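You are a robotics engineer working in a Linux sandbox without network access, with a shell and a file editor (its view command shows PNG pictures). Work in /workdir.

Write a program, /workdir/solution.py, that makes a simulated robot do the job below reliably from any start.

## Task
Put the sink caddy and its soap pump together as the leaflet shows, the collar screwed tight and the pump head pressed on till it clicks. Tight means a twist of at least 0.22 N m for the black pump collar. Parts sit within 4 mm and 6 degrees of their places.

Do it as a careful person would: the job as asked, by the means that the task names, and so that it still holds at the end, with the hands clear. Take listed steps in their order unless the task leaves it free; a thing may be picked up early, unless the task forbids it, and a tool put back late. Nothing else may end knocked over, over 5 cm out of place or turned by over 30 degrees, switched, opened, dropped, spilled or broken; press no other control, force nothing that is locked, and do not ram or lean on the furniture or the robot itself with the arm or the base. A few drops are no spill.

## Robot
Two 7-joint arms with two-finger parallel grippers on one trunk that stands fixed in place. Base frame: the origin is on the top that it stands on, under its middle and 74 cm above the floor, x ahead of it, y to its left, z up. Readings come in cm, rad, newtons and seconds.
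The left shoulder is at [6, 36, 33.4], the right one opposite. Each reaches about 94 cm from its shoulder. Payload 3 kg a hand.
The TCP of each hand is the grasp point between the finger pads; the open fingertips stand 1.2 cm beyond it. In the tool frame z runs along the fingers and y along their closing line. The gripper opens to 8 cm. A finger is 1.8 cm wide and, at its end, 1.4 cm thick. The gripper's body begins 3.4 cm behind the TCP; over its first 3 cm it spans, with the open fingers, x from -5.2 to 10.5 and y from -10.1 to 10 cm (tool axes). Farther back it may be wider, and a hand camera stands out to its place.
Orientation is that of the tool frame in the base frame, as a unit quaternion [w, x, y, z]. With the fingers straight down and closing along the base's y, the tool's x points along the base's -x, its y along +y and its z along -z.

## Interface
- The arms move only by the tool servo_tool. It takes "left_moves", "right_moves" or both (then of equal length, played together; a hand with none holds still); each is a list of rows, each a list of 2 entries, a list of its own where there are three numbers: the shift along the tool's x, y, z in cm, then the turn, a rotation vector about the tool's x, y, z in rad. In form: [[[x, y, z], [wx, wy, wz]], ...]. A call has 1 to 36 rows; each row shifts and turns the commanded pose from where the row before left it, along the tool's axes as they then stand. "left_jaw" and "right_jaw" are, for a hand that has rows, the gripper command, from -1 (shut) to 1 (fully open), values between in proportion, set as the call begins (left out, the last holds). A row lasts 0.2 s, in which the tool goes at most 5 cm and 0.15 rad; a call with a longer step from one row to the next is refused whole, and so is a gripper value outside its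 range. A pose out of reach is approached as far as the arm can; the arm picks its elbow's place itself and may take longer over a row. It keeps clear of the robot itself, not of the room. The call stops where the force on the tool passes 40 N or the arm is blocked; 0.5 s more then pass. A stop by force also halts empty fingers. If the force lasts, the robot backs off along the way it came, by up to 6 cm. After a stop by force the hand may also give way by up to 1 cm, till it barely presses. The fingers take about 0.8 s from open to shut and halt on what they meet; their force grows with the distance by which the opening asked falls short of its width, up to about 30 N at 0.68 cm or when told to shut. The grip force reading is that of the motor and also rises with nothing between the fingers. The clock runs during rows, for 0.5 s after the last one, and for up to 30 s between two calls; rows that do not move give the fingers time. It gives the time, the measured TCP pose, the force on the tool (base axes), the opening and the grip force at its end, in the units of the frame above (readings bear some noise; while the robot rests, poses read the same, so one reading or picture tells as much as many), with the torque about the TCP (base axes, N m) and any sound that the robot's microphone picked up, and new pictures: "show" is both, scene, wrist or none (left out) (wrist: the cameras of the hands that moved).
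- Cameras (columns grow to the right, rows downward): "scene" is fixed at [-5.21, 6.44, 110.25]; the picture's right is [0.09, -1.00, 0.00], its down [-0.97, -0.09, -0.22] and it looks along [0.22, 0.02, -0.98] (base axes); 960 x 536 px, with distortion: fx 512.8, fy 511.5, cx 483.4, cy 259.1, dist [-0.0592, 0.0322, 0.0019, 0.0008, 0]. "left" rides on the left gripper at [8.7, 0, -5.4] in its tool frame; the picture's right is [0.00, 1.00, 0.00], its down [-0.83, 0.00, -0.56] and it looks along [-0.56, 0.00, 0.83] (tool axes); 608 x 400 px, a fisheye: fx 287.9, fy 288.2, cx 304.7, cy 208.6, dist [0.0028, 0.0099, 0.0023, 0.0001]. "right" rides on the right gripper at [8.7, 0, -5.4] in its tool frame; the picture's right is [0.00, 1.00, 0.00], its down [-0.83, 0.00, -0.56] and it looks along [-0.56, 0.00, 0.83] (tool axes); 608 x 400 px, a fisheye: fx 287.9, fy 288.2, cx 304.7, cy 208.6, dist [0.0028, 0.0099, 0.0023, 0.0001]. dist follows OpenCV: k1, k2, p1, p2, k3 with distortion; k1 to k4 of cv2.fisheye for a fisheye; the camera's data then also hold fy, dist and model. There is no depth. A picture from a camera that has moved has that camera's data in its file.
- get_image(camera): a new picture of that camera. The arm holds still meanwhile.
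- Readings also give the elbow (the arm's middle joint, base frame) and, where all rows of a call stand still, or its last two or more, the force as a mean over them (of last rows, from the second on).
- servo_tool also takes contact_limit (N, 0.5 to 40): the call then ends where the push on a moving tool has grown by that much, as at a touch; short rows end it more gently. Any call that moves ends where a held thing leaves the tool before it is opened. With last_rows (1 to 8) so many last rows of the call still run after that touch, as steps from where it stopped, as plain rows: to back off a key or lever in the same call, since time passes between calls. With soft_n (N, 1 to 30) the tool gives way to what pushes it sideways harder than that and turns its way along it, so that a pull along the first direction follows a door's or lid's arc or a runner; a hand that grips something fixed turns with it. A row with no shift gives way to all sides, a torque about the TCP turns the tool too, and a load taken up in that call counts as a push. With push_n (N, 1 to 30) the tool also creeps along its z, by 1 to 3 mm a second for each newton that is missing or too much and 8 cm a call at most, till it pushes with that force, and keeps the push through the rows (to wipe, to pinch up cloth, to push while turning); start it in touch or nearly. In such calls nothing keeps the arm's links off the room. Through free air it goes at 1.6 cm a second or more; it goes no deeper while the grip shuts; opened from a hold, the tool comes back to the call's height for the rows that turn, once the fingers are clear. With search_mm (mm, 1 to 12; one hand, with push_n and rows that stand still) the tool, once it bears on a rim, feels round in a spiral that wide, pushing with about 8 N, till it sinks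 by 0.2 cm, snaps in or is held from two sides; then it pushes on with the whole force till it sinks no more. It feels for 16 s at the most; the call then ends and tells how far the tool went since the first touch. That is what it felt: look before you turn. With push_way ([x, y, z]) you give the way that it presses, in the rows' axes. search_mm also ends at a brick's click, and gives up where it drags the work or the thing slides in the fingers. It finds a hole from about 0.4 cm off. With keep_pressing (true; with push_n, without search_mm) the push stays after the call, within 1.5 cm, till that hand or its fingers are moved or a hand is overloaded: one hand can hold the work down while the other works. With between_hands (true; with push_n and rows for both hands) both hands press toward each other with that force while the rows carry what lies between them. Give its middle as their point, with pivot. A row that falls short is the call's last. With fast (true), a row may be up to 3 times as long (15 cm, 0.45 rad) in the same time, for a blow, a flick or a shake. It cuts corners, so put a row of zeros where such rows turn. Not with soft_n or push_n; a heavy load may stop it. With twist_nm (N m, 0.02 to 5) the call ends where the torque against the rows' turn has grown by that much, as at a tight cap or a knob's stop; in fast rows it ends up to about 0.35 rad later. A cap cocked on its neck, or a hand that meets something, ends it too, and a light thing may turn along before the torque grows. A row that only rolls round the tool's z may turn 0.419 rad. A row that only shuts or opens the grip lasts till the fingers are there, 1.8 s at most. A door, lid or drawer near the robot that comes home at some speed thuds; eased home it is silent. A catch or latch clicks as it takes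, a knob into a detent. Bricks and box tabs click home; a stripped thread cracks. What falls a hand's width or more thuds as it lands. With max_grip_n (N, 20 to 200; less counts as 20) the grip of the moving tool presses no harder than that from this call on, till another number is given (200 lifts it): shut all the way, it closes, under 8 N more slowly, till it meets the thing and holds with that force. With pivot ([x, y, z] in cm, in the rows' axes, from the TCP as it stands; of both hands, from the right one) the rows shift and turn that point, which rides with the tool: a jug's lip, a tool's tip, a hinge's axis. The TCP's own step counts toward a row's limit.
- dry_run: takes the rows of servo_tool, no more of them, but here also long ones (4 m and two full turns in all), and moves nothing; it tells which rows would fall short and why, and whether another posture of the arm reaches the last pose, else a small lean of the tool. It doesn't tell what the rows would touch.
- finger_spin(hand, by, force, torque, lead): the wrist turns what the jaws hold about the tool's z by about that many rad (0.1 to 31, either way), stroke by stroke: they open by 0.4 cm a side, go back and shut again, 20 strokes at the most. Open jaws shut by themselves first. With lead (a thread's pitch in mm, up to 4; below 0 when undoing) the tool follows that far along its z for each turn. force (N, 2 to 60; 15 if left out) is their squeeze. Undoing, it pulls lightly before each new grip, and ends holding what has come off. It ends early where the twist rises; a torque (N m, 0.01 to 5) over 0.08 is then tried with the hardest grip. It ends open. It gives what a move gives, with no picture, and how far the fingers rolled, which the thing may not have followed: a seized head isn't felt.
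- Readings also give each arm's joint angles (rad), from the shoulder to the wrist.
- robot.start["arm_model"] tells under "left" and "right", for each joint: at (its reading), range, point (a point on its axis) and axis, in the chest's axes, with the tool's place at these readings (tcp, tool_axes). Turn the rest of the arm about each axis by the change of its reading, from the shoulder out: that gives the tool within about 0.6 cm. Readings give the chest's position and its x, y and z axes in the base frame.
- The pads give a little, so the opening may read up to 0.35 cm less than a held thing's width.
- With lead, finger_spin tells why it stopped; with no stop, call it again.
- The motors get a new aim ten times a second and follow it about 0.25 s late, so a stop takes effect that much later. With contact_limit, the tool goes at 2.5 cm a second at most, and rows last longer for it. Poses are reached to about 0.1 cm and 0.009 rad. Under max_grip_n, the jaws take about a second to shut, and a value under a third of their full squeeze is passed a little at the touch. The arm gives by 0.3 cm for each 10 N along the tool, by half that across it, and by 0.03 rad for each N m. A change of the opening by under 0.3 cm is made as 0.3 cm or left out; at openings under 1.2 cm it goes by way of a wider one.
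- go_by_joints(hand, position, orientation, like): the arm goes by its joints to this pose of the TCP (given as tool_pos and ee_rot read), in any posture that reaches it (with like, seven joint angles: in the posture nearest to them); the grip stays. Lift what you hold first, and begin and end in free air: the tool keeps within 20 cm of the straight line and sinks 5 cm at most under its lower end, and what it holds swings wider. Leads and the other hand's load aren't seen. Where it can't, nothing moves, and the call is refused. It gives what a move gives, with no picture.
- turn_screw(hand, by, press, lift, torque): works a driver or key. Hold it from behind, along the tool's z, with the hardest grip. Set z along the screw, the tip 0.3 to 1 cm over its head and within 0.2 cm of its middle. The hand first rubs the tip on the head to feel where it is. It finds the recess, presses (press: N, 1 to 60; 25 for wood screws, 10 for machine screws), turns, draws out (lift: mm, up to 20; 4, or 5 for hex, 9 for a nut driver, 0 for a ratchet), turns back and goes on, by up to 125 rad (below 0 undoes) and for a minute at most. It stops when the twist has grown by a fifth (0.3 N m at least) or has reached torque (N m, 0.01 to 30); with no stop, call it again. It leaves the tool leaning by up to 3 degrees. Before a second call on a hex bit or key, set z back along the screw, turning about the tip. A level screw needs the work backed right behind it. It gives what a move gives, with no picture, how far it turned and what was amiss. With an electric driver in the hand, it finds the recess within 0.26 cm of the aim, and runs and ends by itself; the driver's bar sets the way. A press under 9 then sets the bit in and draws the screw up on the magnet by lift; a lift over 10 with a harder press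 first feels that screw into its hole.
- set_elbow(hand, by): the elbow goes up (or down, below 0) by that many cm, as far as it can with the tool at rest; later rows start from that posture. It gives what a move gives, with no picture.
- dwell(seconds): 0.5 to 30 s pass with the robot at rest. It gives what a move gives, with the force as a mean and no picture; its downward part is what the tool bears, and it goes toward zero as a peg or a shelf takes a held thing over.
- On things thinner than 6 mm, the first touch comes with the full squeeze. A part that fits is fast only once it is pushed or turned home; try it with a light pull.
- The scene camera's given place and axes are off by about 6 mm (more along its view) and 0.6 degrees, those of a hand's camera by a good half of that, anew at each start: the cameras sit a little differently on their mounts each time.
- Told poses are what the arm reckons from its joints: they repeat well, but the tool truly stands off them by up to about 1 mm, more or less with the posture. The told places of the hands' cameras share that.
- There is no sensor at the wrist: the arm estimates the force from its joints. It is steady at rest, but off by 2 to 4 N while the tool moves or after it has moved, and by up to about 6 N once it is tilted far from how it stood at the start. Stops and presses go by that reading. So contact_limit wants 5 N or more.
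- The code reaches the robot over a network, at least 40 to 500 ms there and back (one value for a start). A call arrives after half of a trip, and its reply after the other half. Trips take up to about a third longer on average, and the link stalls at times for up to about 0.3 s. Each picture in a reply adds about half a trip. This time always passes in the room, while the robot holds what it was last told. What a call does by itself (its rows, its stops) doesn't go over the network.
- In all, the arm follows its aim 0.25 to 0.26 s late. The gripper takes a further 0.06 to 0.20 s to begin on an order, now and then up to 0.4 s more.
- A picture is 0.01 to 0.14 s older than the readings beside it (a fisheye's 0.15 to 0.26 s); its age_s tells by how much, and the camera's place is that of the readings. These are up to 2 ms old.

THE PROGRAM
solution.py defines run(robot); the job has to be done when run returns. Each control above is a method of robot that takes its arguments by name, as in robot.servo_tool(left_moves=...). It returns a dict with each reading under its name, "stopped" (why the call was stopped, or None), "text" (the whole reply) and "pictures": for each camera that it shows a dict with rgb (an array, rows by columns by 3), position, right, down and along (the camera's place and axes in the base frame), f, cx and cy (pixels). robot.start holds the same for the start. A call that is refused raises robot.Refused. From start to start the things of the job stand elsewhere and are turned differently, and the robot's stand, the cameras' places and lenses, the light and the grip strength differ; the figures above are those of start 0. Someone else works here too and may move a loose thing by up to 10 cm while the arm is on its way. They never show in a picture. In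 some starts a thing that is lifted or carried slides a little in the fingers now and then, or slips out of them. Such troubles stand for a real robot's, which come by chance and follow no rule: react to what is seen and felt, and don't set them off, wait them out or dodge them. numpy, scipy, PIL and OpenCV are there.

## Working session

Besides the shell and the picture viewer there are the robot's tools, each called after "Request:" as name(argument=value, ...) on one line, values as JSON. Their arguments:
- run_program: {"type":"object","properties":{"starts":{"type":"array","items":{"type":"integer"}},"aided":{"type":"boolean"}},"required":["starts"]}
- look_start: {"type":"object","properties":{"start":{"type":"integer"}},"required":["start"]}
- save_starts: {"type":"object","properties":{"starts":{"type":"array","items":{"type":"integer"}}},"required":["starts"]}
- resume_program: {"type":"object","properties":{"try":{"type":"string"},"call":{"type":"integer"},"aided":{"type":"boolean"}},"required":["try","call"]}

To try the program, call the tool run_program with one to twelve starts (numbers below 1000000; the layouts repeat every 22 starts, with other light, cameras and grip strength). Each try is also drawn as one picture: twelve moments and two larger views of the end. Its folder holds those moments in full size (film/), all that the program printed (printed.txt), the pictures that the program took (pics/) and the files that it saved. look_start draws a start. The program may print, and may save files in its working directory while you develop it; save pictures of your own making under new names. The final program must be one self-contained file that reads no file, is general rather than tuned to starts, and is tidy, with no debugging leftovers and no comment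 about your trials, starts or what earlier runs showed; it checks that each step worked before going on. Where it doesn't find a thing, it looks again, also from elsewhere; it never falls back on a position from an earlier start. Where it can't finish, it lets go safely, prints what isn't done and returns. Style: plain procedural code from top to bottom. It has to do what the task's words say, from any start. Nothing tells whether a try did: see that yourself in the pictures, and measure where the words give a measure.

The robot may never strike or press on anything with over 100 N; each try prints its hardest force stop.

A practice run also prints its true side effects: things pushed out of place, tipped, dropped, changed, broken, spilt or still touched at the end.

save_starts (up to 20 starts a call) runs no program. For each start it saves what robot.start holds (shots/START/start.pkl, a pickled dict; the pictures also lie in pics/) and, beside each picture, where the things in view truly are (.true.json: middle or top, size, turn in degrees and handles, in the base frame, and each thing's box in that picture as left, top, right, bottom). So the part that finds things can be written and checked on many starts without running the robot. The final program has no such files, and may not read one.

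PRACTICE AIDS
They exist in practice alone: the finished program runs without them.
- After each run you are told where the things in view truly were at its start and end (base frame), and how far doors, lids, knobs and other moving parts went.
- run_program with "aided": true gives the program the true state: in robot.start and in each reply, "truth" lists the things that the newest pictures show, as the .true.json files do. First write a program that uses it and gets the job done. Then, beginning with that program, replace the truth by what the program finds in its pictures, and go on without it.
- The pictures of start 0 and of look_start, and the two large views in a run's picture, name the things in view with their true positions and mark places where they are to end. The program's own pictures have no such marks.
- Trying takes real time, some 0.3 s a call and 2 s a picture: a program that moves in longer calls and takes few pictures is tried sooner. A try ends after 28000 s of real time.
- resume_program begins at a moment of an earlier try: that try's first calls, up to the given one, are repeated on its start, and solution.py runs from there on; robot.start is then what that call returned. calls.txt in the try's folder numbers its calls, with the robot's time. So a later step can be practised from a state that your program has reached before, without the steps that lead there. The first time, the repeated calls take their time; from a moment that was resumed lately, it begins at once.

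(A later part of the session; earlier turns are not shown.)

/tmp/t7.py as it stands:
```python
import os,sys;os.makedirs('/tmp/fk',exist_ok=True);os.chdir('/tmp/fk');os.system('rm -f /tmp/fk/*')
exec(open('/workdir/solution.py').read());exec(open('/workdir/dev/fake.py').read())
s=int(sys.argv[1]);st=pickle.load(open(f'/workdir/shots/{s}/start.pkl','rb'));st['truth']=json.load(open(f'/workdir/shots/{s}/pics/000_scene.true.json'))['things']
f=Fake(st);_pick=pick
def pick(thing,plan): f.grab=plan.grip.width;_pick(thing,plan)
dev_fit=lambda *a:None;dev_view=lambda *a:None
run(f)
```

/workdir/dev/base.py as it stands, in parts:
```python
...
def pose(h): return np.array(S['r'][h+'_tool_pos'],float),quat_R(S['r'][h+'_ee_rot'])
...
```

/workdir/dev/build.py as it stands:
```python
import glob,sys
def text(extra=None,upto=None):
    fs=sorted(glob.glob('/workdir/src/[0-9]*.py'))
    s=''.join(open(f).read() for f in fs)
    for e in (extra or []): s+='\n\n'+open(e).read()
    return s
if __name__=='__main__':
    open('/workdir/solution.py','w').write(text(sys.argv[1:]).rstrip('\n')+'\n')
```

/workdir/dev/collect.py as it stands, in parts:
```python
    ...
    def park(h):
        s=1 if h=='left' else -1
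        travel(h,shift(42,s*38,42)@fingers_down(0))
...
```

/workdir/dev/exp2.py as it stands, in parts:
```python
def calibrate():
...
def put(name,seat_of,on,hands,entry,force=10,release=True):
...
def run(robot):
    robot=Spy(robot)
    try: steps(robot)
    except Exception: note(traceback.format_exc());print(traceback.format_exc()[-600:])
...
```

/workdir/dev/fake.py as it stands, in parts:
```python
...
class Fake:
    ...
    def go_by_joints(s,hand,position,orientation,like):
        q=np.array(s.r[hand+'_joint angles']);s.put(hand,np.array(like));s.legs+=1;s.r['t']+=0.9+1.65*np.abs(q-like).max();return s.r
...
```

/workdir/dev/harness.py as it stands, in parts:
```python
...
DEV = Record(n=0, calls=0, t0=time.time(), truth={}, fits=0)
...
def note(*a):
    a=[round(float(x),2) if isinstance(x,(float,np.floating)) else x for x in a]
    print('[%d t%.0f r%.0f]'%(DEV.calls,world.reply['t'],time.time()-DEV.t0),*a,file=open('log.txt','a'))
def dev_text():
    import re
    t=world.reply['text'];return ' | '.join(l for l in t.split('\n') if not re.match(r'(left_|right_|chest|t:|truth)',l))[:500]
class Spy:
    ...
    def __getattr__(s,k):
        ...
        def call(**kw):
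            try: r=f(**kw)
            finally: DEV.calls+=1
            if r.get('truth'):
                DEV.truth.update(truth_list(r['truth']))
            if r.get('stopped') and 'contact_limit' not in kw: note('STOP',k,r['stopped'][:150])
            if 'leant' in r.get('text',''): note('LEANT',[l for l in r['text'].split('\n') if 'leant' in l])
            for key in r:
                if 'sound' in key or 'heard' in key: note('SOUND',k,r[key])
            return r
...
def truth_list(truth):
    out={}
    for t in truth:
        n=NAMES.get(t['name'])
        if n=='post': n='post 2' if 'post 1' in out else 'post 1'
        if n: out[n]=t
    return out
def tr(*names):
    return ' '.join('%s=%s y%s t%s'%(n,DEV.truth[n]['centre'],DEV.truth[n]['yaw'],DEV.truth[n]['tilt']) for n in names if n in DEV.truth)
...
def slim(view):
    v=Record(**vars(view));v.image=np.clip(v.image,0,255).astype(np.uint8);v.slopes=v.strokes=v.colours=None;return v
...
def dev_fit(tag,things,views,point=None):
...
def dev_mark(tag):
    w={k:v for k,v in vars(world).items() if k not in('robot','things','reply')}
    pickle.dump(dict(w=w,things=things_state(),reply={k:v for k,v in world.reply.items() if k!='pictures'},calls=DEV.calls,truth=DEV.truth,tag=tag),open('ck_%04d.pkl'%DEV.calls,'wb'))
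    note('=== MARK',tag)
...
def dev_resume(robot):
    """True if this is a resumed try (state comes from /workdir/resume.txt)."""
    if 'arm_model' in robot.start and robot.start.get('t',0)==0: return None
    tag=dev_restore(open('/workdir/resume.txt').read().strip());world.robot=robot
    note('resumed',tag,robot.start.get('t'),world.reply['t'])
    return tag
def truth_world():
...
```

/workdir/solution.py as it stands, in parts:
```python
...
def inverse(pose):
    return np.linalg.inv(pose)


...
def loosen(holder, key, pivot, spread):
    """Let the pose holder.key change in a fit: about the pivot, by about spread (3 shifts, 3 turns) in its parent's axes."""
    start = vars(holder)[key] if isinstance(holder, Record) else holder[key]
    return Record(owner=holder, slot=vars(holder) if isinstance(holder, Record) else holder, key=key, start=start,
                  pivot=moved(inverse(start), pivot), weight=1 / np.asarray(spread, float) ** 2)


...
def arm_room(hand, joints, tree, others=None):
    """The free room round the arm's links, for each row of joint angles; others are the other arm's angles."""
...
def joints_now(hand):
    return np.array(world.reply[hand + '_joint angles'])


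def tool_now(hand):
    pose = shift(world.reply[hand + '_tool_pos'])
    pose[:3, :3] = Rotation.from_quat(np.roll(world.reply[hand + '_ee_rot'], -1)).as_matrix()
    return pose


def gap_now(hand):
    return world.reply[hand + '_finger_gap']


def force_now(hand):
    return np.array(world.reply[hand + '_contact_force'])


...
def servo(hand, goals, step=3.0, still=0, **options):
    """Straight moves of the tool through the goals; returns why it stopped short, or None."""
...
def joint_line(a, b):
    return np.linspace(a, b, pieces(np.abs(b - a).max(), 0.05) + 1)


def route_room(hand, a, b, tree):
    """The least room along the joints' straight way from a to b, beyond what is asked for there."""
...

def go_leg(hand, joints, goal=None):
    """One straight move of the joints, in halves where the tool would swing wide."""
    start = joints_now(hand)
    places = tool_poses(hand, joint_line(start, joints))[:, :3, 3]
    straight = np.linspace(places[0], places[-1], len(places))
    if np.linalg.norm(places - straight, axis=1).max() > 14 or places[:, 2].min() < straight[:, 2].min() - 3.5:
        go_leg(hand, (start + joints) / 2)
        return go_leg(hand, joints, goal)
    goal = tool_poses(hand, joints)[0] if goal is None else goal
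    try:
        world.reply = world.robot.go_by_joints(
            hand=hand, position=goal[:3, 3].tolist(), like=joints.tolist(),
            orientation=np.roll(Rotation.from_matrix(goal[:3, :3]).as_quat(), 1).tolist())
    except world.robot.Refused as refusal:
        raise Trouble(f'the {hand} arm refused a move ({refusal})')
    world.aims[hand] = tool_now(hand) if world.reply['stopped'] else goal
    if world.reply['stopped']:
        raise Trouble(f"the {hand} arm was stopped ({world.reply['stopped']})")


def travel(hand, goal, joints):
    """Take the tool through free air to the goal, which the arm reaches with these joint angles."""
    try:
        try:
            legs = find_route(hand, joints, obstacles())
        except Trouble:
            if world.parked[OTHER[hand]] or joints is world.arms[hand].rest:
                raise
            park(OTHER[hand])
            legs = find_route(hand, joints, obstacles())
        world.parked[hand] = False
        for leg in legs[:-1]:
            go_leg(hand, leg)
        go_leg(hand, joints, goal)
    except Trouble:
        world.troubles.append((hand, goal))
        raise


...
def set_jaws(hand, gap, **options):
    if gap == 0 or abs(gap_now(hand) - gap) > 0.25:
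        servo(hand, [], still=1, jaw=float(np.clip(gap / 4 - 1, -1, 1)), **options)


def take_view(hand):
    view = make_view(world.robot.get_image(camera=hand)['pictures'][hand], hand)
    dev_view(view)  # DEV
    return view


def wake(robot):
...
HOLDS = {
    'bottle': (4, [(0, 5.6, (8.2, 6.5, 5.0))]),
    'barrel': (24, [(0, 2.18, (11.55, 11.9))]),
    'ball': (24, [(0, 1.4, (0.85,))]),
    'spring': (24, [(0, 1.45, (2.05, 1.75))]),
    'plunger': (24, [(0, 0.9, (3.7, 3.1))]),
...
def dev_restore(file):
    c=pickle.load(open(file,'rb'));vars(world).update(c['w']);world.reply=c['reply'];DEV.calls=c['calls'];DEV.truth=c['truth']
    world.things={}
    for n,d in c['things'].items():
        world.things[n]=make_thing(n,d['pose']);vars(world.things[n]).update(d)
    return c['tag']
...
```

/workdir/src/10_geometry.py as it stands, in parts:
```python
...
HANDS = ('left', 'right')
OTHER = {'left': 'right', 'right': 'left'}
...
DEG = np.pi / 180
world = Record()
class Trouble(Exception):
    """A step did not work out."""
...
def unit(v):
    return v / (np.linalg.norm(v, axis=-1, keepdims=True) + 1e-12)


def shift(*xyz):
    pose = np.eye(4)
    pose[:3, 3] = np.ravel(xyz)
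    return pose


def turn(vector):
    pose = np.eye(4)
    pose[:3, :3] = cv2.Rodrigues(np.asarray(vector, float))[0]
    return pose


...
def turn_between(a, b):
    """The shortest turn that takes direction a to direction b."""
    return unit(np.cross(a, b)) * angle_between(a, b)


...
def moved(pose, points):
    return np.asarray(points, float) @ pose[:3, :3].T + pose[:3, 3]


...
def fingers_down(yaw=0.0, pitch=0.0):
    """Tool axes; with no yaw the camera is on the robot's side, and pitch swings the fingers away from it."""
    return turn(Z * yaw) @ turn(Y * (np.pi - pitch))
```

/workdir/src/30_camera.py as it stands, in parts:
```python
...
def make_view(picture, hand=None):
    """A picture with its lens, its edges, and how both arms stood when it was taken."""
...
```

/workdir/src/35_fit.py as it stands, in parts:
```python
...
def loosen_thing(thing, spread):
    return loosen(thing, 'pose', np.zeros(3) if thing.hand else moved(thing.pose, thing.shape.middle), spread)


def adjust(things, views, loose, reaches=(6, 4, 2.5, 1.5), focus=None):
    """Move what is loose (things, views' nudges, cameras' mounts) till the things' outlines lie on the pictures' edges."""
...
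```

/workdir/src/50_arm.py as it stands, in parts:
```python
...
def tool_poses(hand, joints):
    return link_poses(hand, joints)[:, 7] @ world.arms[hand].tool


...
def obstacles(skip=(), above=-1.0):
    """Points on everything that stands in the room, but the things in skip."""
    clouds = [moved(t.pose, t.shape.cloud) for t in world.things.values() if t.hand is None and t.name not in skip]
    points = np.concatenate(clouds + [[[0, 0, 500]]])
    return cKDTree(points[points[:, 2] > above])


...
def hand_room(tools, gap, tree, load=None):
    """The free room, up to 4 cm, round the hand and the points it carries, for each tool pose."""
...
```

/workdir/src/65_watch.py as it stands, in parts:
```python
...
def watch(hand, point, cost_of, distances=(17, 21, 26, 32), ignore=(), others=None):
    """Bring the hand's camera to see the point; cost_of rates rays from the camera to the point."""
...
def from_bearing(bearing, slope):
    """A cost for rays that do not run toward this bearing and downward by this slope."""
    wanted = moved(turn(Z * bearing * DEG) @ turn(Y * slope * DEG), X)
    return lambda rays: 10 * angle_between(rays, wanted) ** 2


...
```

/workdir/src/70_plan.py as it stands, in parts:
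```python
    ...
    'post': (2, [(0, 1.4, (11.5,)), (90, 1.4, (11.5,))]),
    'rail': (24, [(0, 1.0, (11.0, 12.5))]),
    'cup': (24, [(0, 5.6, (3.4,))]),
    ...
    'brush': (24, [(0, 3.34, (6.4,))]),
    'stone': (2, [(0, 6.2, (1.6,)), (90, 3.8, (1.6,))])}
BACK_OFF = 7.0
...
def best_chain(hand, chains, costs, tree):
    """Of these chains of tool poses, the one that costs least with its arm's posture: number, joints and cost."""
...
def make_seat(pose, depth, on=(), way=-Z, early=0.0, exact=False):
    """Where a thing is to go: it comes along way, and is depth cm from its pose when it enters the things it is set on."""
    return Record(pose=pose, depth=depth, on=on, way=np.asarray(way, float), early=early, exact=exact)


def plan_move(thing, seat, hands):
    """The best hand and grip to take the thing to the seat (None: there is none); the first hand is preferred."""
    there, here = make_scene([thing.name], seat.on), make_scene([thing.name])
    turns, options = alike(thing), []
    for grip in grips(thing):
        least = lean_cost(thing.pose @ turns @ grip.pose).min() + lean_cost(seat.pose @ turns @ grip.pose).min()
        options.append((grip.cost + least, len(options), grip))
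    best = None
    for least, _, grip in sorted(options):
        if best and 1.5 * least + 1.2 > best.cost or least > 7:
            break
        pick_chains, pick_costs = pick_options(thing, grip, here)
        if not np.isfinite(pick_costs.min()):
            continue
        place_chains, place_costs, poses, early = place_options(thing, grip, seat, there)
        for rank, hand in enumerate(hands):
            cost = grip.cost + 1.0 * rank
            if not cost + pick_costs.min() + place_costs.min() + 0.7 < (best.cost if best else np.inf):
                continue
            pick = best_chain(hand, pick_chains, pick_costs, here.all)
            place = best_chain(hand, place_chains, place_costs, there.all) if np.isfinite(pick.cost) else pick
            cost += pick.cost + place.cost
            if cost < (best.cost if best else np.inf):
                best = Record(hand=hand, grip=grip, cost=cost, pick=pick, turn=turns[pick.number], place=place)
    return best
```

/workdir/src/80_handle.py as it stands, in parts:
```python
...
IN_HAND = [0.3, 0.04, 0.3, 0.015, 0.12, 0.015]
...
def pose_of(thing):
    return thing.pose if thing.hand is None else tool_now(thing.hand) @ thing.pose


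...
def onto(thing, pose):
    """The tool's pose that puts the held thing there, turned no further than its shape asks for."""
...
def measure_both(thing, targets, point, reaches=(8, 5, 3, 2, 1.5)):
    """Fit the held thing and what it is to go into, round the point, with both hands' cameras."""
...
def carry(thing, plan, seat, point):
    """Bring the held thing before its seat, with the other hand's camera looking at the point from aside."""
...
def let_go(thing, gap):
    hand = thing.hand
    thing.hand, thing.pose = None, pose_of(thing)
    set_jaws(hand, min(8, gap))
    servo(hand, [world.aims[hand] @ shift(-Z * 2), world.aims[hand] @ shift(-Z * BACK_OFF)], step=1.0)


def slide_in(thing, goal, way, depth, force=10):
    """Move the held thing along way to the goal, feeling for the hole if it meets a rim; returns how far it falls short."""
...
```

```bash
cd /workdir && python - <<'E'
import re
p='dev/harness.py';s=open(p).read()
s=s.replace("""            try: r=f(**kw)
            finally: DEV.calls+=1
""","""            try: r=f(**kw)
            except s.Refused as e:
                note('REFUSED',k,str(e)[:100],kw.get('hand'),joints_now(kw.get('hand','left')),np.array(kw.get('like',[0])));raise
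            DEV.calls+=1
""")
open(p,'w').write(s)
p='src/60_motion.py';s=open(p).read()
old=s[s.index("def go_leg("):s.index("def travel(")]
new='''def go_leg(hand, joints, goal=None, tries=4):
    """One straight move of the joints: in halves where the tool would swing wide, in part by rows where it is refused."""
    start = joints_now(hand)
    tools = tool_poses(hand, joint_line(start, joints))
    places = tools[:, :3, 3]
    straight = np.linspace(places[0], places[-1], len(places))
    if np.linalg.norm(places - straight, axis=1).max() > 14 or places[:, 2].min() < straight[:, 2].min() - 3.5:
        go_leg(hand, (start + joints) / 2)
        return go_leg(hand, joints, goal)
    goal = tools[-1] if goal is None else goal
    try:
        world.reply = world.robot.go_by_joints(
            hand=hand, position=goal[:3, 3].tolist(), like=joints.tolist(),
            orientation=np.roll(Rotation.from_matrix(goal[:3, :3]).as_quat(), 1).tolist())
        world.aims[hand] = tool_now(hand) if world.reply['stopped'] else goal
    except world.robot.Refused as refusal:
        if tries == 0 or route_room(hand, start, joints, obstacles()) < -0.5:
            raise Trouble(f'the {hand} arm refused a move ({refusal})')
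        if servo(hand, tools[2:len(tools) // tries + 2:2] if tries > 1 else [*tools[2::2], goal]) is None and tries > 1:
            return go_leg(hand, joints, goal, tries - 1)
    if world.reply['stopped']:
        raise Trouble(f"the {hand} arm was stopped ({world.reply['stopped']})")


'''
s=s.replace(old,new);open(p,'w').write(s)
p='src/70_plan.py';s=open(p).read()
s=s.replace("'rail': (24, [(0, 1.0, (11.0, 12.5))])","'rail': (24, [(0, 1.7, (19.5,))])")
s=s.replace("'stone': (2, [(0, 6.2, (1.6,)), (90, 3.8, (1.6,))])","'stone': (2, [(90, 3.8, (1.6,))])")
open(p,'w').write(s)
E
cat > dev/exp4.py <<'E'
exec_steps=None
def reply_text(): return dev_text()
def do_collar():
    T=world.things;c=T['collar']
    T['ball'].pose=T['barrel'].pose@shift(0,0,7.0);T['spring'].pose=T['barrel'].pose@shift(0,0,8.45)
    seat=make_seat(T['bottle'].pose@shift(0,0,10.6),5.3,['bottle','barrel','plunger','spring','ball'])
    t=time.time();plan=plan_move(c,seat,('left','right'));note('plan',time.time()-t,plan.hand,plan.cost,plan.grip.pose[:3,3],plan.grip.pose[:3,2])
    pick(c,plan);hand=plan.hand
    point=moved(T['plunger'].pose,Z*4.28)
    carry(c,plan,seat,point)
    measure_both(c,[T['plunger'],T['barrel']],point)
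    top=moved(T['plunger'].pose,Z*4.28);note('stem top',top,'barrel top',moved(T['barrel'].pose,Z*11.8),tr('plunger','barrel','bottle'))
    slide_in(c,shift(top-Z*3.0),-Z,3.0)
    dev_fit('mid',[c],[take_view(OTHER[hand])],top)
    neck=moved(T['barrel'].pose,Z*10.55)
    servo(hand,[onto(c,shift(neck[0],neck[1],top[2]-3.3))],step=0.2)
    stop=servo(hand,[onto(c,shift(neck[0],neck[1],10.6))],step=0.1,contact_limit=6)
    note('down',stop,pose_of(c)[:3,3],force_now(hand))
    dev_fit('down',[c],[take_view(OTHER[hand]),take_view(hand)],neck)
    let_go(c,5)
    world.plan=plan
def do_spin():
    T=world.things;c=T['collar'];hand=world.plan.hand
    views=[take_view(h) for h in HANDS]
    adjust([c],views,[loosen_thing(c,[0.1,0.1,0.4,0.05,0.05,0.001])]);dev_fit('rest',[c],views)
    park(OTHER[hand])
    axis=moved(T['barrel'].pose,Z*10.55);z=c.pose[2,3]+2.3
    tools=np.array([shift(axis[0],axis[1],z)@fingers_down(y*DEG) for y in range(0,360,30)])
    ch=np.stack([tools@shift(-Z*7),tools],axis=1)
    b=best_chain(hand,ch,np.zeros(len(ch)),obstacles())
    travel(hand,b.chain[0],b.joints[0]);servo(hand,[b.chain[1]],step=1,contact_limit=8)
    for k in range(4):
        world.reply=world.robot.finger_spin(hand=hand,by=6.3,force=20,torque=0.3,lead=3.0)
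        note('spin',tool_now(hand)[:3,3],joints_now(hand),gap_now(hand),dev_text())
        world.aims[hand]=tool_now(hand)
        take_view(hand);note(tr('collar','bottle','barrel','plunger'))
        if 'twist' in dev_text() or 'torque' in dev_text(): break
    set_jaws(hand,6);servo(hand,[world.aims[hand]@shift(-Z*7)],step=1)
    c.pose=shift(axis[0],axis[1],DEV.truth['collar']['centre'][2]-1.39)
def do_head():
    T=world.things;c=T['head'];P=T['plunger']
    top=moved(P.pose,Z*4.28)
    seat=make_seat(shift(top-Z*1.5),1.5,['bottle','barrel','plunger','spring','ball','collar'],exact=True)
    t=time.time();plan=plan_move(c,seat,('left','right'));note('plan',time.time()-t,plan.hand,plan.cost,plan.grip.pose[:3,3],plan.grip.pose[:3,2])
    pick(c,plan);hand=plan.hand
    carry(c,plan,seat,top)
    P.pose=shift(T['collar'].pose[0,3],T['collar'].pose[1,3],P.pose[2,3])
    measure_both(c,[P,T['collar']],top)
    top=moved(P.pose,Z*4.28);note('stem top',top,tr('plunger','collar'))
    servo(hand,[onto(c,shift(top+Z*0.3))],step=0.3)
    for k in range(9):
        stop=servo(hand,[shift(-Z*0.35)@world.aims[hand]],step=0.1,still=2,contact_limit=25)
        note('press',stop,pose_of(c)[:3,3]-top,force_now(hand),dev_text())
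        dev_fit('press',[c],[take_view(OTHER[hand])],top);note(tr('plunger','spring','head'))
        if stop or force_now(hand)[2]>24: break
    let_go(c,4.2)
    dev_fit('after',[c],[take_view(h) for h in HANDS],top);note(tr('plunger','spring','head','collar'))
    c.pose[2,3]=DEV.truth['head']['centre'][2]-1.17
def do_post(name,y):
    T=world.things
    put(name,lambda:make_seat(T['base'].pose@shift(3.813,y,0.4),2.0,['base']),['base'],('right','left'),[0,0,0])
def do_rail():
    T=world.things;r=T['rail'];R=T['post 2'];Lp=T['post 1']
    hole=lambda p:moved(p.pose,Z*11.607)
    def seat_of():
        way=unit(hole(Lp)-hole(R))
        return make_seat(shift(hole(R)+way*(18.52-0.72))@turn(turn_between(Z,-way)),18.5,['post 1','post 2'],way)
    seat=seat_of()
    t=time.time();plan=plan_move(r,seat,('right','left'));note('plan',time.time()-t,plan.hand,plan.cost,plan.grip.pose[:3,3],plan.grip.pose[:3,2])
    pick(r,plan);hand=plan.hand
    v=take_view(hand);adjust([r],[v],[loosen_thing(r,IN_HAND)],(12,8,5,3,2));dev_fit('held',[r],[v])
    point=hole(R)-seat.way*0.7
    carry(r,plan,seat,point)
    measure_both(r,[R],point)
    seat=seat_of()
    slide_in(r,shift(-seat.way*15.5)@seat.pose,seat.way,3.0)
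    stop=servo(hand,[onto(r,shift(-seat.way*3.5)@seat.pose)],step=0.5,contact_limit=8);note(stop,force_now(hand))
    point=hole(Lp)-seat.way*0.7
    watch(OTHER[hand],point,from_bearing(20,30),ignore=['rail','post 1'])
    measure_both(r,[Lp],point)
    seat=seat_of()
    slide_in(r,seat.pose,seat.way,2.5)
    let_go(r,3.2);dev_fit('after',[r],[take_view(h) for h in HANDS]);note(tr('post 1','post 2','rail'))
def lay(name,edge_x,floor,half,roll=31):
    T=world.things;th=T[name]
    def seat_of():
        return make_seat(T['base'].pose@shift(edge_x,0.777,floor)@turn(-Y*roll*DEG)@shift(half,0,0),0.5,['base']+(['grid'] if name=='stone' else []))
    seat=seat_of()
    t=time.time();plan=plan_move(th,seat,('right','left'));note('plan',time.time()-t,plan.hand,plan.cost,plan.grip.pose[:3,3],plan.grip.pose[:3,2],plan.place.joints[0])
    pick(th,plan);hand=plan.hand
    point=moved(seat.pose,[0,0,0])
    carry(th,plan,seat,point)
    measure_both(th,[T['base']],point)
    seat=seat_of()
    slide_in(th,seat.pose,-Z,0.5)
    dev_fit('laid',[th],[take_view(h) for h in HANDS])
    th.hand,th.pose=None,pose_of(th)
    for g in (0.5,1.0,1.6,2.3):
        set_jaws(hand,plan.grip.width+g);take_view(OTHER[hand]);note('open',gap_now(hand),tr(name))
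    servo(hand,[world.aims[hand]@shift(-Z*2),world.aims[hand]@shift(-Z*7)],step=1)
    th.pose=T['base'].pose@shift(edge_x+half,0.777,floor)
    dev_fit('after',[th],[take_view(h) for h in HANDS])
    world.plan=plan
def push_grid():
    T=world.things;hand=world.plan.hand;B=T['base'].pose
    set_jaws(hand,8)
    tools=np.array([B@shift(-4.6-5.45,0.777,2.4+0.3+1.2)@fingers_down(y*DEG) for y in (90,270)])
    ch=np.stack([shift(-1.6,0,6)@tools,shift(-1.6,0,0)@tools,tools],axis=1)
    b=best_chain(hand,ch,np.where(hand_room(tools,8,obstacles(['grid']))>0,0,np.inf),obstacles())
    travel(hand,b.chain[0],b.joints[0]);servo(hand,[b.chain[1]],step=1,contact_limit=8)
    for k in range(6):
        stop=servo(hand,[shift(X*(-1.0+0.25*k))@b.chain[2]],step=0.1,contact_limit=6)
        take_view(OTHER[hand]);note('push',k,stop,tool_now(hand)[:3,3]-B[:3,3],force_now(hand),tr('grid'))
        if stop: break
    servo(hand,[shift(-X*0.7)@world.aims[hand],b.chain[0]],step=1)
    T['grid'].pose=B@shift(-1.815,0.777,1.88)
    dev_fit('after',[T['grid']],[take_view(h) for h in HANDS])
def steps(robot):
    tag=dev_resume(robot)
    order=['start','bottle','barrel','ball','spring','plunger','collar','spin','head','post 1','post 2','rail','cup','grid','push','stone','brush']
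    k=order.index(tag) if tag else 0
    L=('left','right');Rr=L[::-1]
    for step in order[k:]:
        if step=='start':
            wake(robot);DEV.truth=truth_list(robot.start['truth']);truth_world()
            world.samples={h:slim(make_view(robot.start['pictures'][h],h)) for h in HANDS}
            park('right');park('left');calibrate();continue
        dev_mark(step);T=world.things
        if step=='bottle': put('bottle',lambda:make_seat(T['base'].pose@shift(-1.41,9.8,0.65),1.75,['base']),['base'],L,[0,0,0])
        if step=='barrel': put('barrel',lambda:make_seat(T['bottle'].pose@shift(0,0,1.05),10.55,['bottle'],early=0.4),['bottle'],L,[0,0,0])
        if step=='ball': put('ball',lambda:make_seat(T['barrel'].pose@shift(0,0,11.8),0.0,['barrel'],early=0.2),['barrel'],L,[0,0,0])
        if step=='spring': put('spring',lambda:make_seat(T['barrel'].pose@shift(0,0,10.7),1.1,['barrel'],early=0.6),['barrel'],L,[0,0,0])
        if step=='plunger': put('plunger',lambda:make_seat(T['barrel'].pose@shift(0,0,10.6),1.2,['barrel'],early=0.4),['barrel'],L,[0,0,0])
        if step=='collar': do_collar()
        if step=='spin': do_spin()
        if step=='head': do_head()
        if step=='post 1': do_post('post 1',4.507)
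        if step=='post 2': do_post('post 2',-11.521)
        if step=='rail': do_rail()
        if step=='cup': put('cup',lambda:make_seat(T['base'].pose@shift(-1.804,-8.819,1.0),1.4,['base']),['base'],Rr,[0,0,0])
        if step=='grid': lay('grid',-5.25,2.45,2.8)
        if step=='push': push_grid()
        if step=='stone': lay('stone',-3.7,3.1,1.9)
        if step=='brush': put('brush',lambda:make_seat(T['cup'].pose@shift(0,0,0.4),3.6,['cup']),['cup'],Rr,[0,0,0])
    dev_mark('end')
E
python dev/build.py dev/harness.py dev/exp2.py dev/exp4.py && sed -i "s/^run(f)/def _fs(**k): f.r['text']='twist';return f.r\nf.finger_spin=_fs\nrun(f)/" /tmp/t7.py && time timeout 560 python /tmp/t7.py 7; cut -c1-220 /tmp/fk/log.txt | grep -v -E "gripped|lifted|slid|early|press|watch" | tail -60
```

```text
Traceback (most recent call last):
  File "<string>", line 1304, in run
  File "<string>", line 1462, in steps
  File "<string>", line 1371, in do_head
  File "/tmp/t7.py", line 5, in pick
    def pick(thing,plan): f.grab=plan.grip.width;_pick(thing,plan)
                                                 ~~~~~^^^^^^^^^^^^
  File "<string>", line 1100, in pick
  File "<string>", line 823, in travel
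  File "<string>", line 792, in find_route
Trouble: no free way for the right arm

[16 t24 r9] base [34.   0.8  0. ]  (np.float64(0.0), np.float64(16031.167388612448)) [array([0., 0., 0.]), array([0., 0., 0.])]
[16 t24 r9] === MARK bottle
[16 t24 r9] plan bottle 0.78 left 1.15 [0.13 0.   8.68] [-0.26  0.   -0.97] [ 0.15 -0.19  0.03  2.77 -0.35  0.71 -0.81] [ 0.74 -0.06 -0.03  2.69  0.25  0.73  0.5 ]
[36 t48 r13] === MARK barrel
[36 t48 r14] plan barrel 0.95 left 1.01 [-0.    0.   12.05] [ 0.  0. -1.] [ 0.33 -0.17  0.    2.66 -0.    0.66  0.59] [ 0.76 -0.48  0.    2.72  0.    0.91  0.76]
[58 t81 r18] === MARK ball
[58 t81 r21] plan ball 2.8 left 1.33 [-0.    0.    1.35] [ 0.  0. -1.] [ 0.29  0.23  0.    2.53 -0.    0.39  0.08] [ 0.72 -0.16 -0.02  2.67  0.22  0.85  0.54]
[77 t99 r25] === MARK spring
[77 t99 r35] plan spring 9.6 left 2.73 [0.13 0.   2.53] [-0.26  0.   -0.97] [ 0.57  0.07 -0.06  2.77  0.93  0.29  1.17] [ 0.72 -0.19 -0.02  2.66  0.21  0.88  0.55]
[99 t126 r39] === MARK plunger
[99 t126 r48] plan plunger 9.71 left 2.23 [0.25 0.   4.13] [-0.5   0.   -0.87] [-0.18  0.08 -0.01  2.61  0.09  0.97  0.07] [ 0.69 -0.09 -0.06  2.5   0.31  1.19  0.44]
[118 t146 r52] === MARK collar
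[118 t146 r63] plan 10.36 right 2.58 [-0.13  0.    2.53] [ 0.26  0.   -0.97]
[136 t172 r70] stem top [32.59 10.6  16.58] barrel top [32.59 10.6  13.5 ] plunger=[34.3, 39.9, 3.0] y79.0 t0 barrel=[45.3, 22.6, 6.7] y-90.0 t0 bottle=[40.9, 34.1, 6.6] y17.0 t0
[141 t185 r70] down None [32.59 10.6  10.6 ] [0. 0. 0.]
[145 t187 r70] === MARK spin
[151 t194 r71] spin [32.59 10.6  12.9 ] [ 1.05  0.29 -0.    2.27 -0.    0.58 -2.09] 5.0 twist
[152 t194 r71] collar=[20.1, 28.2, 1.4] y113.0 t0 bottle=[40.9, 34.1, 6.6] y17.0 t0 barrel=[45.3, 22.6, 6.7] y-90.0 t0 plunger=[34.3, 39.9, 3.0] y79.0 t0
[154 t197 r71] === MARK head
[154 t197 r79] plan 8.36 right 4.35 [-0.13  0.    1.78] [ 0.26 -0.   -0.97]
[155 t198 r81] Traceback (most recent call last):
  File "<string>", line 1304, in run
  File "<string>", line 1462, in steps
  File "<string>", line 1371, in do_head
  File "/tmp/t7.py", line 5, in pick
    def pick(thing,plan): f.grab=plan.grip.width;_pick(thing,plan)
                                                 ~~~~~^^^^^^^^^^^^
  File "<string>", line 1100, in pick
  File "<string>", line 823, in travel
  File "<string>", line 792, in find_route
Trouble: no free way for the right arm

real	1m21.644s
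user	1m21.959s
sys	0m1.499s
```

```bash
cd /workdir && cat > /tmp/t8.py <<'E'
import os,sys;os.chdir('/tmp/fk')
exec(open('/workdir/solution.py').read());exec(open('/workdir/dev/fake.py').read())
dev_restore(sorted(glob.glob('ck_*.pkl'))[-1]);T=world.things
for n,t in T.items(): print(n,t.pose[:3,3],np.arctan2(t.pose[1,0],t.pose[0,0])/DEG)
c=T['head'];top=moved(T['plunger'].pose,Z*4.28)
seat=make_seat(shift(top-Z*1.5),1.5,['bottle','barrel','plunger','spring','ball','collar'],exact=True)
for hands in (('left',),('right',)):
    plan=plan_move(c,seat,hands)
    if plan is None: print(hands,None);continue
    print(hands,plan.cost,plan.pick.cost,plan.place.cost,plan.pick.joints,plan.place.joints[0],plan.grip.pose[:3,2])
tree=obstacles();h='right';g=plan.pick.joints[0];a=joints_now(h);print(a,joints_now('left'),world.parked)
line=joint_line(a,g);print(arm_room(h,line,tree));print(hand_room(tool_poses(h,line),4.2,tree))
E
python /tmp/t8.py
```

```text
bottle [32.59 10.6   0.65] -1.2224023398621443e-15
barrel [32.59 10.6   1.7 ] 1.422554997675988e-14
ball [32.59 10.6   8.7 ] 1.422554997675988e-14
spring [32.59 10.6  10.15] 1.422554997675988e-14
plunger [32.59 10.6  12.3 ] -3.751733871642287e-14
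post 1 [ 47.8  -21.9    1.03] 88.0
post 2 [ 47.6  -28.3    1.03] 88.0
rail [ 46.36 -36.25   2.7 ] -2.0
grid [ 28.7  -23.1    0.84] -88.0
stone [ 17.   -21.     0.01] 26.999999999999993
cup [ 38.  -21.5   0.9] -117.99999999999999
brush [ 39.1  -29.1    0.94] -2.0
collar [32.59 10.6   0.01] 0.0
head [25.96 45.34  0.03] 88.0
leaflet [53.87  0.8   0.09] 0.0
pump board [36.8 29.8  0. ] 0.0
caddy board [ 38.09 -27.76   0.03] -2.0000000000000027
base [34.   0.8  0. ] 0.0
('left',) 4.661476715779657 3.247055869026977 1.2144208467526796 [[ 1.05  0.51 -1.33  2.74 -2.51 -0.41  1.2 ]
 [ 0.48  0.5  -0.84  2.74 -2.34 -0.15  0.95]
 [ 0.89  0.5  -1.25  2.76 -2.43 -0.33  1.04]
 [ 0.73  0.51 -1.06  2.75 -2.34 -0.26  0.98]] [ 0.79 -0.37  0.05  2.82 -0.39  0.67 -1.48] [ 0.22  0.13 -0.97]
('right',) 3.353768096546553 3.107443242986839 0.24632485355971412 [[ 0.83  1.31  0.9   1.03 -1.    0.92 -3.01]
 [ 1.    1.53  0.88  0.69 -0.98  0.93 -3.13]
 [ 0.93  1.41  0.9   0.82 -0.98  0.96 -3.08]
 [ 0.92  1.43  0.88  0.85 -1.    0.91 -3.07]] [ 1.08  0.09  0.01  2.32 -0.39  0.64 -1.74] [ 0.26 -0.   -0.97]
[ 1.05  0.15 -0.    2.25 -0.    0.74 -2.09] [ 0.   -0.6   0.    2.5   0.    1.24 -0.3 ] {'left': True, 'right': False}
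[ 6.9   6.9   6.9   6.36  5.78  5.54  5.63  5.65  4.37  3.17  1.93  0.56 -0.65 -1.68 -2.52 -3.14 -3.55 -3.74 -3.7  -3.47 -3.05 -2.45 -1.69 -0.77  0.31  1.53]
[2.68 1.56 1.   1.52 3.2  3.73 3.17 3.12 4.   4.   4.   4.   4.   4.   4.   4.   4.   4.   4.   4.   4.   4.   4.   4.   4.   4.  ]
```

```bash
cd /workdir && sed -i 's/cost = grip.cost + 1.0 \* rank/cost = grip.cost + 2.0 * rank/' src/70_plan.py && sed -i "s/    c.pose=shift(axis\[0\],axis\[1\],DEV.truth\['collar'\]\['centre'\]\[2\]-1.39)/    c.pose=shift(axis[0],axis[1],max(10.7,DEV.truth['collar']['centre'][2]-1.39))/; s/c.pose\[2,3\]=DEV.truth\['head'\]\['centre'\]\[2\]-1.17/c.pose[2,3]=max(14.5,DEV.truth['head']['centre'][2]-1.17)/" dev/exp4.py && python dev/build.py dev/harness.py dev/exp2.py dev/exp4.py && time timeout 560 python /tmp/t7.py 7; cut -c1-220 /tmp/fk/log.txt | grep -v -E "gripped|lifted|slid|early|press|open|push " | tail -n 48
```

```text
Traceback (most recent call last):
  File "<string>", line 1304, in run
  File "<string>", line 1465, in steps
  File "<string>", line 1405, in do_rail
  File "<string>", line 925, in watch
Trouble: the right camera finds no place to look from

[58 t81 r21] === MARK ball
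[58 t81 r23] plan ball 2.83 left 1.33 [-0.    0.    1.35] [ 0.  0. -1.] [ 0.29  0.23  0.    2.53 -0.    0.39  0.08] [ 0.72 -0.16 -0.02  2.67  0.22  0.85  0.54]
[68 t92 r28] watch right 6.07 [32.61 -5.04 16.79] [ 0.83 -0.14  0.07  2.77  1.34  0.33 -1.92]
[77 t99 r29] === MARK spring
[77 t99 r42] plan spring 13.6 left 2.73 [0.13 0.   2.53] [-0.26  0.   -0.97] [ 0.57  0.07 -0.06  2.77  0.93  0.29  1.17] [ 0.72 -0.19 -0.02  2.66  0.21  0.88  0.55]
[90 t116 r46] watch right 6.21 [32.61 -5.04 16.79] [ 0.83 -0.14  0.07  2.77  1.34  0.33 -1.92]
[99 t126 r47] === MARK plunger
[99 t126 r58] plan plunger 11.74 left 2.23 [0.25 0.   4.13] [-0.5   0.   -0.87] [-0.18  0.08 -0.01  2.61  0.09  0.97  0.07] [ 0.69 -0.09 -0.06  2.5   0.31  1.19  0.44]
[109 t138 r63] watch right 6.35 [36.67 -4.58 20.76] [ 0.72 -0.13 -0.1   2.66  1.26  0.75 -2.24]
[118 t146 r64] === MARK collar
[118 t146 r81] plan 17.18 left 3.08 [0.35 0.   2.4 ] [-0.71  0.   -0.71]
[131 t164 r85] watch right 5.57 [32.6  -9.19 26.13] [ 0.65 -0.51  0.1   2.82  0.38  0.68 -1.11]
[134 t166 r86] stem top [32.59 10.6  16.58] barrel top [32.59 10.6  13.5 ] plunger=[34.3, 39.9, 3.0] y79.0 t0 barrel=[45.3, 22.6, 6.7] y-90.0 t0 bottle=[40.9, 34.1, 6.6] y17.0 t0
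[139 t179 r86] down None [32.59 10.6  10.6 ] [0. 0. 0.]
[143 t182 r86] === MARK spin
[150 t190 r86] spin [32.59 10.6  12.9 ] [ 0.75 -0.09  0.01  2.83  0.    0.41  0.24] 5.0 twist
[151 t190 r86] collar=[20.1, 28.2, 1.4] y113.0 t0 bottle=[40.9, 34.1, 6.6] y17.0 t0 barrel=[45.3, 22.6, 6.7] y-90.0 t0 plunger=[34.3, 39.9, 3.0] y79.0 t0
[153 t192 r86] === MARK head
[153 t192 r94] plan 7.87 left 4.5 [-0.11 -0.06  1.78] [ 0.22  0.13 -0.97]
[165 t211 r98] watch right 5.51 [40.46 -3.   23.84] [ 0.71 -0.02 -0.17  2.43  0.98  1.01 -2.23]
[168 t215 r98] stem top [32.59 10.6  16.58] plunger=[34.3, 39.9, 3.0] y79.0 t0 collar=[20.1, 28.2, 1.4] y113.0 t0
[171 t218 r98] plunger=[34.3, 39.9, 3.0] y79.0 t0 spring=[40.1, 17.3, 1.1] y179.0 t0 head=[25.9, 43.5, 1.2] y-2.0 t0
[173 t220 r98] plunger=[34.3, 39.9, 3.0] y79.0 t0 spring=[40.1, 17.3, 1.1] y179.0 t0 head=[25.9, 43.5, 1.2] y-2.0 t0
[175 t222 r98] plunger=[34.3, 39.9, 3.0] y79.0 t0 spring=[40.1, 17.3, 1.1] y179.0 t0 head=[25.9, 43.5, 1.2] y-2.0 t0
[177 t223 r98] plunger=[34.3, 39.9, 3.0] y79.0 t0 spring=[40.1, 17.3, 1.1] y179.0 t0 head=[25.9, 43.5, 1.2] y-2.0 t0
[179 t225 r98] plunger=[34.3, 39.9, 3.0] y79.0 t0 spring=[40.1, 17.3, 1.1] y179.0 t0 head=[25.9, 43.5, 1.2] y-2.0 t0
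[181 t227 r98] plunger=[34.3, 39.9, 3.0] y79.0 t0 spring=[40.1, 17.3, 1.1] y179.0 t0 head=[25.9, 43.5, 1.2] y-2.0 t0
[183 t228 r98] plunger=[34.3, 39.9, 3.0] y79.0 t0 spring=[40.1, 17.3, 1.1] y179.0 t0 head=[25.9, 43.5, 1.2] y-2.0 t0
[185 t230 r98] plunger=[34.3, 39.9, 3.0] y79.0 t0 spring=[40.1, 17.3, 1.1] y179.0 t0 head=[25.9, 43.5, 1.2] y-2.0 t0
[187 t232 r98] plunger=[34.3, 39.9, 3.0] y79.0 t0 spring=[40.1, 17.3, 1.1] y179.0 t0 head=[25.9, 43.5, 1.2] y-2.0 t0
[191 t235 r98] plunger=[34.3, 39.9, 3.0] y79.0 t0 spring=[40.1, 17.3, 1.1] y179.0 t0 head=[25.9, 43.5, 1.2] y-2.0 t0 collar=[20.1, 28.2, 1.4] y113.0 t0
[191 t235 r98] === MARK post 1
[191 t235 r99] plan post 1 0.29 right 0.85 [-0.  0. 12.] [ 0.  0. -1.] [ 0.45 -0.1  -0.13  2.57 -0.02  0.67 -1.2 ] [ 0.91  0.16 -0.    2.32 -0.    0.66 -2.23]
[203 t251 r100] watch left 5.58 [37.79 21.01  9.61] [ 0.12  0.06  0.09  2.8   1.48  0.76 -2.73]
[212 t263 r101] === MARK post 2
[212 t263 r101] plan post 2 0.25 right 0.71 [-0.  0. 12.] [ 0.  0. -1.] [ 0.18 -0.15 -0.    2.63 -0.    0.66 -1.35] [ 0.67 -0.13 -0.    2.7  -0.    0.58 -2.47]
[222 t275 r103] watch left 5.98 [43.45  7.26 12.05] [0.34 0.39 0.11 2.17 0.64 1.18 0.54]
[232 t290 r104] === MARK rail
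[232 t290 r117] plan 12.95 left 5.82 [-0.5  0.  19.5] [1. 0. 0.]
[248 t314 r122] watch right 4.37 [ 49.34 -18.06  23.09] [ 0.32  0.11 -0.07  2.18  0.39  1.26 -2.56]
[254 t330 r123] None [0. 0. 0.]
[254 t330 r127] Traceback (most recent call last):
  File "<string>", line 1304, in run
  File "<string>", line 1465, in steps
  File "<string>", line 1405, in do_rail
  File "<string>", line 925, in watch
Trouble: the right camera finds no place to look from

real	2m7.701s
user	2m9.127s
sys	0m1.682s
```

```bash
cd /workdir && cat > /tmp/t9.py <<'E'
import os,sys;os.chdir('/tmp/fk')
exec(open('/workdir/solution.py').read());exec(open('/workdir/dev/fake.py').read())
for s in range(0,22,2):
    st=pickle.load(open(f'/workdir/shots/{s}/start.pkl','rb'));st['truth']=json.load(open(f'/workdir/shots/{s}/pics/000_scene.true.json'))['things']
    wake(Fake(st));DEV.truth=truth_list(st['truth'])
    try: truth_world()
    except KeyError as e: print(s,'missing',e);continue
    T=world.things;B=T['base'].pose
    if 'rail' not in T or 'post 2' not in T: continue
    T['post 1'].pose=B@shift(3.813,4.507,0.35);T['post 2'].pose=B@shift(3.813,-11.52,0.35)
    for n in ('bottle','barrel','ball','spring','plunger','collar','head'): T.pop(n,None)
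    r=T['rail'];seat=make_seat(B@shift(3.813,-11.52+17.8,11.95)@turn(X*np.pi/2),18.5,['post 1','post 2'],Y)
    print(s,B[:2,3],moved(r.pose,Z*19.5),end=' ')
    HOLDS['rail']=(24,[(0,1.7,(19.6,))])
    t=time.time();p=plan_move(r,seat,('right',))
    print(round(time.time()-t,1),None if p is None else (round(p.cost,1),round(p.pick.cost,1),round(p.place.cost,1),p.grip.pose[:3,3],p.pick.chain[1][:3,2],p.pick.joints[1]))
E
python /tmp/t9.py
```

```text
0 [34.   5.8] [ 26.08 -31.67   2.7 ] 10.1 (np.float64(5.9), np.float64(4.1), np.float64(1.8), array([ 0.5,  0. , 19.6]), array([-0.01, -0.26, -0.97]), array([ 0.77,  0.39, -0.04,  2.76,  2.33, -0.24, -1.56]))
2 [34.  10.8] [ 25.77 -26.3    2.7 ] 12.8 (np.float64(5.3), np.float64(3.5), np.float64(1.8), array([ 0.48,  0.  , 19.73]), array([ 0.26, -0.25, -0.93]), array([ 1.76,  0.53, -0.62,  2.77,  2.59, -0.08, -1.43]))
4 [29.11 15.8 ] [ 21.47 -23.7    2.7 ] 13.3 (np.float64(6.4), np.float64(4.6), np.float64(1.8), array([ 0.48,  0.  , 19.47]), array([-0.26,  0.25, -0.93]), array([-0.56,  0.61,  0.99,  2.74,  2.44, -0.26, -2.1 ]))
6 [34.  -4.2] [ 26.88 -42.87   2.7 ] 12.5 (np.float64(6.6), np.float64(4.8), np.float64(1.7), array([-0.48,  0.  , 19.73]), array([ 0.27,  0.24, -0.93]), array([-1.49,  0.38,  0.99,  2.86,  2.42,  0.05,  0.24]))
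8 [34.  10.8] [ 25.77 -26.3    2.7 ] 10.3 (np.float64(5.6), np.float64(3.0), np.float64(1.6), array([ 0.68,  0.  , 18.85]), array([-0.26, -0.25, -0.93]), array([ 0.48,  0.12, -0.03,  2.98, -0.27,  0.41,  0.76]))
10 [34.  10.8] [ 24.11 -25.18   2.7 ] 11.6 (np.float64(5.6), np.float64(3.7), np.float64(1.9), array([ 0.48,  0.  , 19.73]), array([ 0.24, -0.27, -0.93]), array([ 1.72,  0.51, -0.49,  2.76,  2.53, -0.14, -1.22]))
12 [34.   0.8] [ 27.47 -39.86   2.7 ] 10.7 (np.float64(7.4), np.float64(5.7), np.float64(1.7), array([ 0.5,  0. , 19.6]), array([-0.  ,  0.26, -0.97]), array([-1.21,  0.52,  0.94,  2.72,  2.39, -0.25, -2.73]))
14 [34.   0.8] [ 26.07 -38.04   2.7 ] 9.6 (np.float64(5.7), np.float64(3.4), np.float64(2.3), array([-0.5,  0. , 19.6]), array([-0.  , -0.26, -0.97]), array([ 0.9 ,  0.41, -0.4 ,  2.81,  2.46, -0.11,  1.22]))
16 [34.   0.8] [ 25.77 -36.3    2.7 ] 10.7 (np.float64(5.8), np.float64(3.5), np.float64(2.3), array([-0.5,  0. , 19.6]), array([-0.  , -0.26, -0.97]), array([ 0.93,  0.4 , -0.34,  2.81,  2.43, -0.13,  1.32]))
18 [34.   0.8] [ 25.77 -36.3    2.7 ] 10.4 (np.float64(5.8), np.float64(3.5), np.float64(2.3), array([-0.5,  0. , 19.6]), array([-0.  , -0.26, -0.97]), array([ 0.93,  0.4 , -0.34,  2.81,  2.43, -0.13,  1.32]))
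20 [34.  10.8] [ 24.89 -31.28   2.7 ] 10.0 (np.float64(6.0), np.float64(3.7), np.float64(2.4), array([-0.5,  0. , 19.6]), array([ 0.04, -0.26, -0.97]), array([ 1.08,  0.39, -0.24,  2.81,  2.38, -0.16,  1.45]))
```

```bash
cd /workdir && sed -i "s/'rail': (24, \[(0, 1.7, (19.5,))\])/'rail': (24, [(0, 1.0, (12.3,))])/" src/70_plan.py && python - <<'E'
p='dev/exp4.py';s=open(p).read()
old=s[s.index("def do_rail():"):s.index("def lay(")]
new='''def rail_seat(inside):
    T=world.things;hole=lambda p:moved(T[p].pose,Z*11.607)
    way=unit(hole('post 1')-hole('post 2'))
    return make_seat(shift(hole('post 2')+way*(inside-0.7))@turn(turn_between(Z,-way)),inside,['post 1','post 2'],way)
def do_rail():
    T=world.things;r=T['rail'];R=T['post 2'];Lp=T['post 1']
    seat=rail_seat(10.7)
    t=time.time();plan=plan_move(r,seat,('right',));note('plan',time.time()-t,plan.hand,plan.cost,plan.grip.pose[:3,3],plan.grip.pose[:3,2])
    pick(r,plan);hand=plan.hand
    v=take_view(hand);adjust([r],[v],[loosen_thing(r,IN_HAND)],(12,8,5,3,2));dev_fit('held',[r],[v])
    point=moved(R.pose,Z*11.607)-seat.way*0.7
    carry(r,plan,seat,point)
    measure_both(r,[R],point)
    seat=rail_seat(10.7)
    slide_in(r,rail_seat(2.5).pose,seat.way,2.5)
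    stop=servo(hand,[onto(r,seat.pose)],step=0.5,contact_limit=8);note(stop,force_now(hand))
    let_go(r,3.2)
def do_rail2():
    T=world.things;r=T['rail'];R=T['post 2'];Lp=T['post 1'];hand='right'
    views=[take_view(h) for h in HANDS]
    adjust([r],views,[loosen(r,'pose',moved(R.pose,Z*11.607),[0.05,0.3,0.05,0.1,0.001,0.1])],(20,14,9,6,4,2));dev_fit('rest',[r],views)
    HOLDS['rail']=(24,[(0,1.7,(19.7,))])
    seat=rail_seat(18.45)
    t=time.time();plan=plan_move(r,seat,('right',));note('plan',time.time()-t,plan.hand,plan.cost,plan.grip.pose[:3,3],plan.grip.pose[:3,2])
    r.pose=r.pose@plan.turn;set_jaws(hand,4)
    travel(hand,plan.pick.chain[0],plan.pick.joints[0])
    servo(hand,[plan.pick.chain[1]],step=1,contact_limit=7);set_jaws(hand,0);note('gripped',gap_now(hand),force_now(hand),tr('rail'))
    r.hand,r.pose=hand,inverse(plan.grip.pose)
    servo(hand,[onto(r,rail_seat(10.7).pose)],step=0.3,contact_limit=7)
    stop=servo(hand,[onto(r,rail_seat(14.8).pose)],step=0.5,contact_limit=8);note(stop,force_now(hand),tr('rail'))
    point=moved(Lp.pose,Z*11.607)-seat.way*0.7
    watch(OTHER[hand],point,from_bearing(20,25),ignore=['rail','post 1'])
    measure_both(r,[Lp],point)
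    seat=rail_seat(18.45)
    slide_in(r,seat.pose,seat.way,2.5)
    let_go(r,3.2);dev_fit('after',[r],[take_view(h) for h in HANDS]);note(tr('post 1','post 2','rail'))
'''
s=s.replace(old,new).replace("'rail','cup','grid'","'rail','rail2','cup','grid'").replace("        if step=='cup'","        if step=='rail2': do_rail2()\n        if step=='cup'")
open(p,'w').write(s)
E
python dev/build.py dev/harness.py dev/exp2.py dev/exp4.py && cat > /tmp/t10.py <<'E'
import os,sys,shutil;os.chdir('/tmp/fk')
exec(open('/workdir/solution.py').read());exec(open('/workdir/dev/fake.py').read())
ck=[f for f in sorted(glob.glob('ck_*.pkl')) if pickle.load(open(f,'rb'))['tag']==sys.argv[2]][-1]
s=int(sys.argv[1]);st=pickle.load(open(f'/workdir/shots/{s}/start.pkl','rb'))
f=Fake(st);_pick=pick
def pick(thing,plan): f.grab=plan.grip.width;_pick(thing,plan)
dev_fit=lambda *a:None;dev_view=lambda *a:None
def dev_resume(robot):
    tag=dev_restore(ck);world.robot=robot;f.r=dict(world.reply);return tag
def _fs(**k): f.r['text']='twist';return f.r
f.finger_spin=_fs
open('log.txt','w');run(f)
E
time timeout 560 python /tmp/t10.py 7 rail; cut -c1-220 /tmp/fk/log.txt | grep -v -E "gripped|lifted|slid|early|press|open|push " | tail -n 48
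```

```text
Traceback (most recent call last):
  File "<string>", line 1304, in run
  File "<string>", line 1482, in steps
  File "<string>", line 1430, in lay
  File "/tmp/t10.py", line 6, in pick
    def pick(thing,plan): f.grab=plan.grip.width;_pick(thing,plan)
                                                 ~~~~~^^^^^^^^^^^^
  File "<string>", line 1098, in pick
  File "<string>", line 848, in make_way
  File "<string>", line 841, in park
  File "<string>", line 823, in travel
  File "<string>", line 792, in find_route
Trouble: no free way for the right arm

[232 t290 r1] === MARK rail
[232 t290 r17] plan 15.51 right 3.8 [ 0.82  0.   12.08] [-0.97  0.    0.26]
[243 t304 r21] watch left 5.47 [40.58 -0.99 18.29] [ 0.77  0.1  -0.09  2.45  1.34  0.74 -2.26]
[250 t319 r21] None [0. 0. 0.]
[252 t322 r22] === MARK rail2
[254 t322 r27] plan 5.04 right 2.02 [ 0.48  0.   19.57] [-0.97  0.    0.26]
[260 t330 r27] None [0. 0. 0.] rail=[36.3, -35.9, 2.7] y-92.0 t90
[260 t330 r30] watch left 5.42 [24.62 -5.34 21.52] [ 0.96 -0.16  0.23  2.66 -0.91  0.49  1.72]
[270 t346 r31] post 1=[47.8, -21.9, 7.5] y-2.0 t0 post 2=[47.6, -28.3, 7.5] y-2.0 t0 rail=[36.3, -35.9, 2.7] y-92.0 t90
[270 t346 r31] === MARK cup
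[270 t346 r40] plan cup 9.19 right 4.52 [-0.13  0.    3.88] [ 0.26  0.   -0.97] [ 0.38 -0.02 -0.05  2.76  0.43  0.58 -2.44] [ 0.91  0.29  0.18  2.46  2.28 -0.32 -1.51]
[283 t369 r53] watch left 7.16 [ 43.85 -18.37   8.31] [0.52 1.11 0.48 1.11 0.15 1.52 0.82]
[292 t379 r53] === MARK grid
[292 t379 r55] plan 2.11 left 6.25 [-0.  -0.   1.7] [ 0.  0. -1.] [ 0.95  0.17  0.03  2.62 -1.51  0.45 -2.3 ]
[292 t379 r56] Traceback (most recent call last):
  File "<string>", line 1304, in run
  File "<string>", line 1482, in steps
  File "<string>", line 1430, in lay
  File "/tmp/t10.py", line 6, in pick
    def pick(thing,plan): f.grab=plan.grip.width;_pick(thing,plan)
                                                 ~~~~~^^^^^^^^^^^^
  File "<string>", line 1098, in pick
  File "<string>", line 848, in make_way
  File "<string>", line 841, in park
  File "<string>", line 823, in travel
  File "<string>", line 792, in find_route
Trouble: no free way for the right arm

real	0m56.972s
user	0m55.527s
sys	0m2.045s
```

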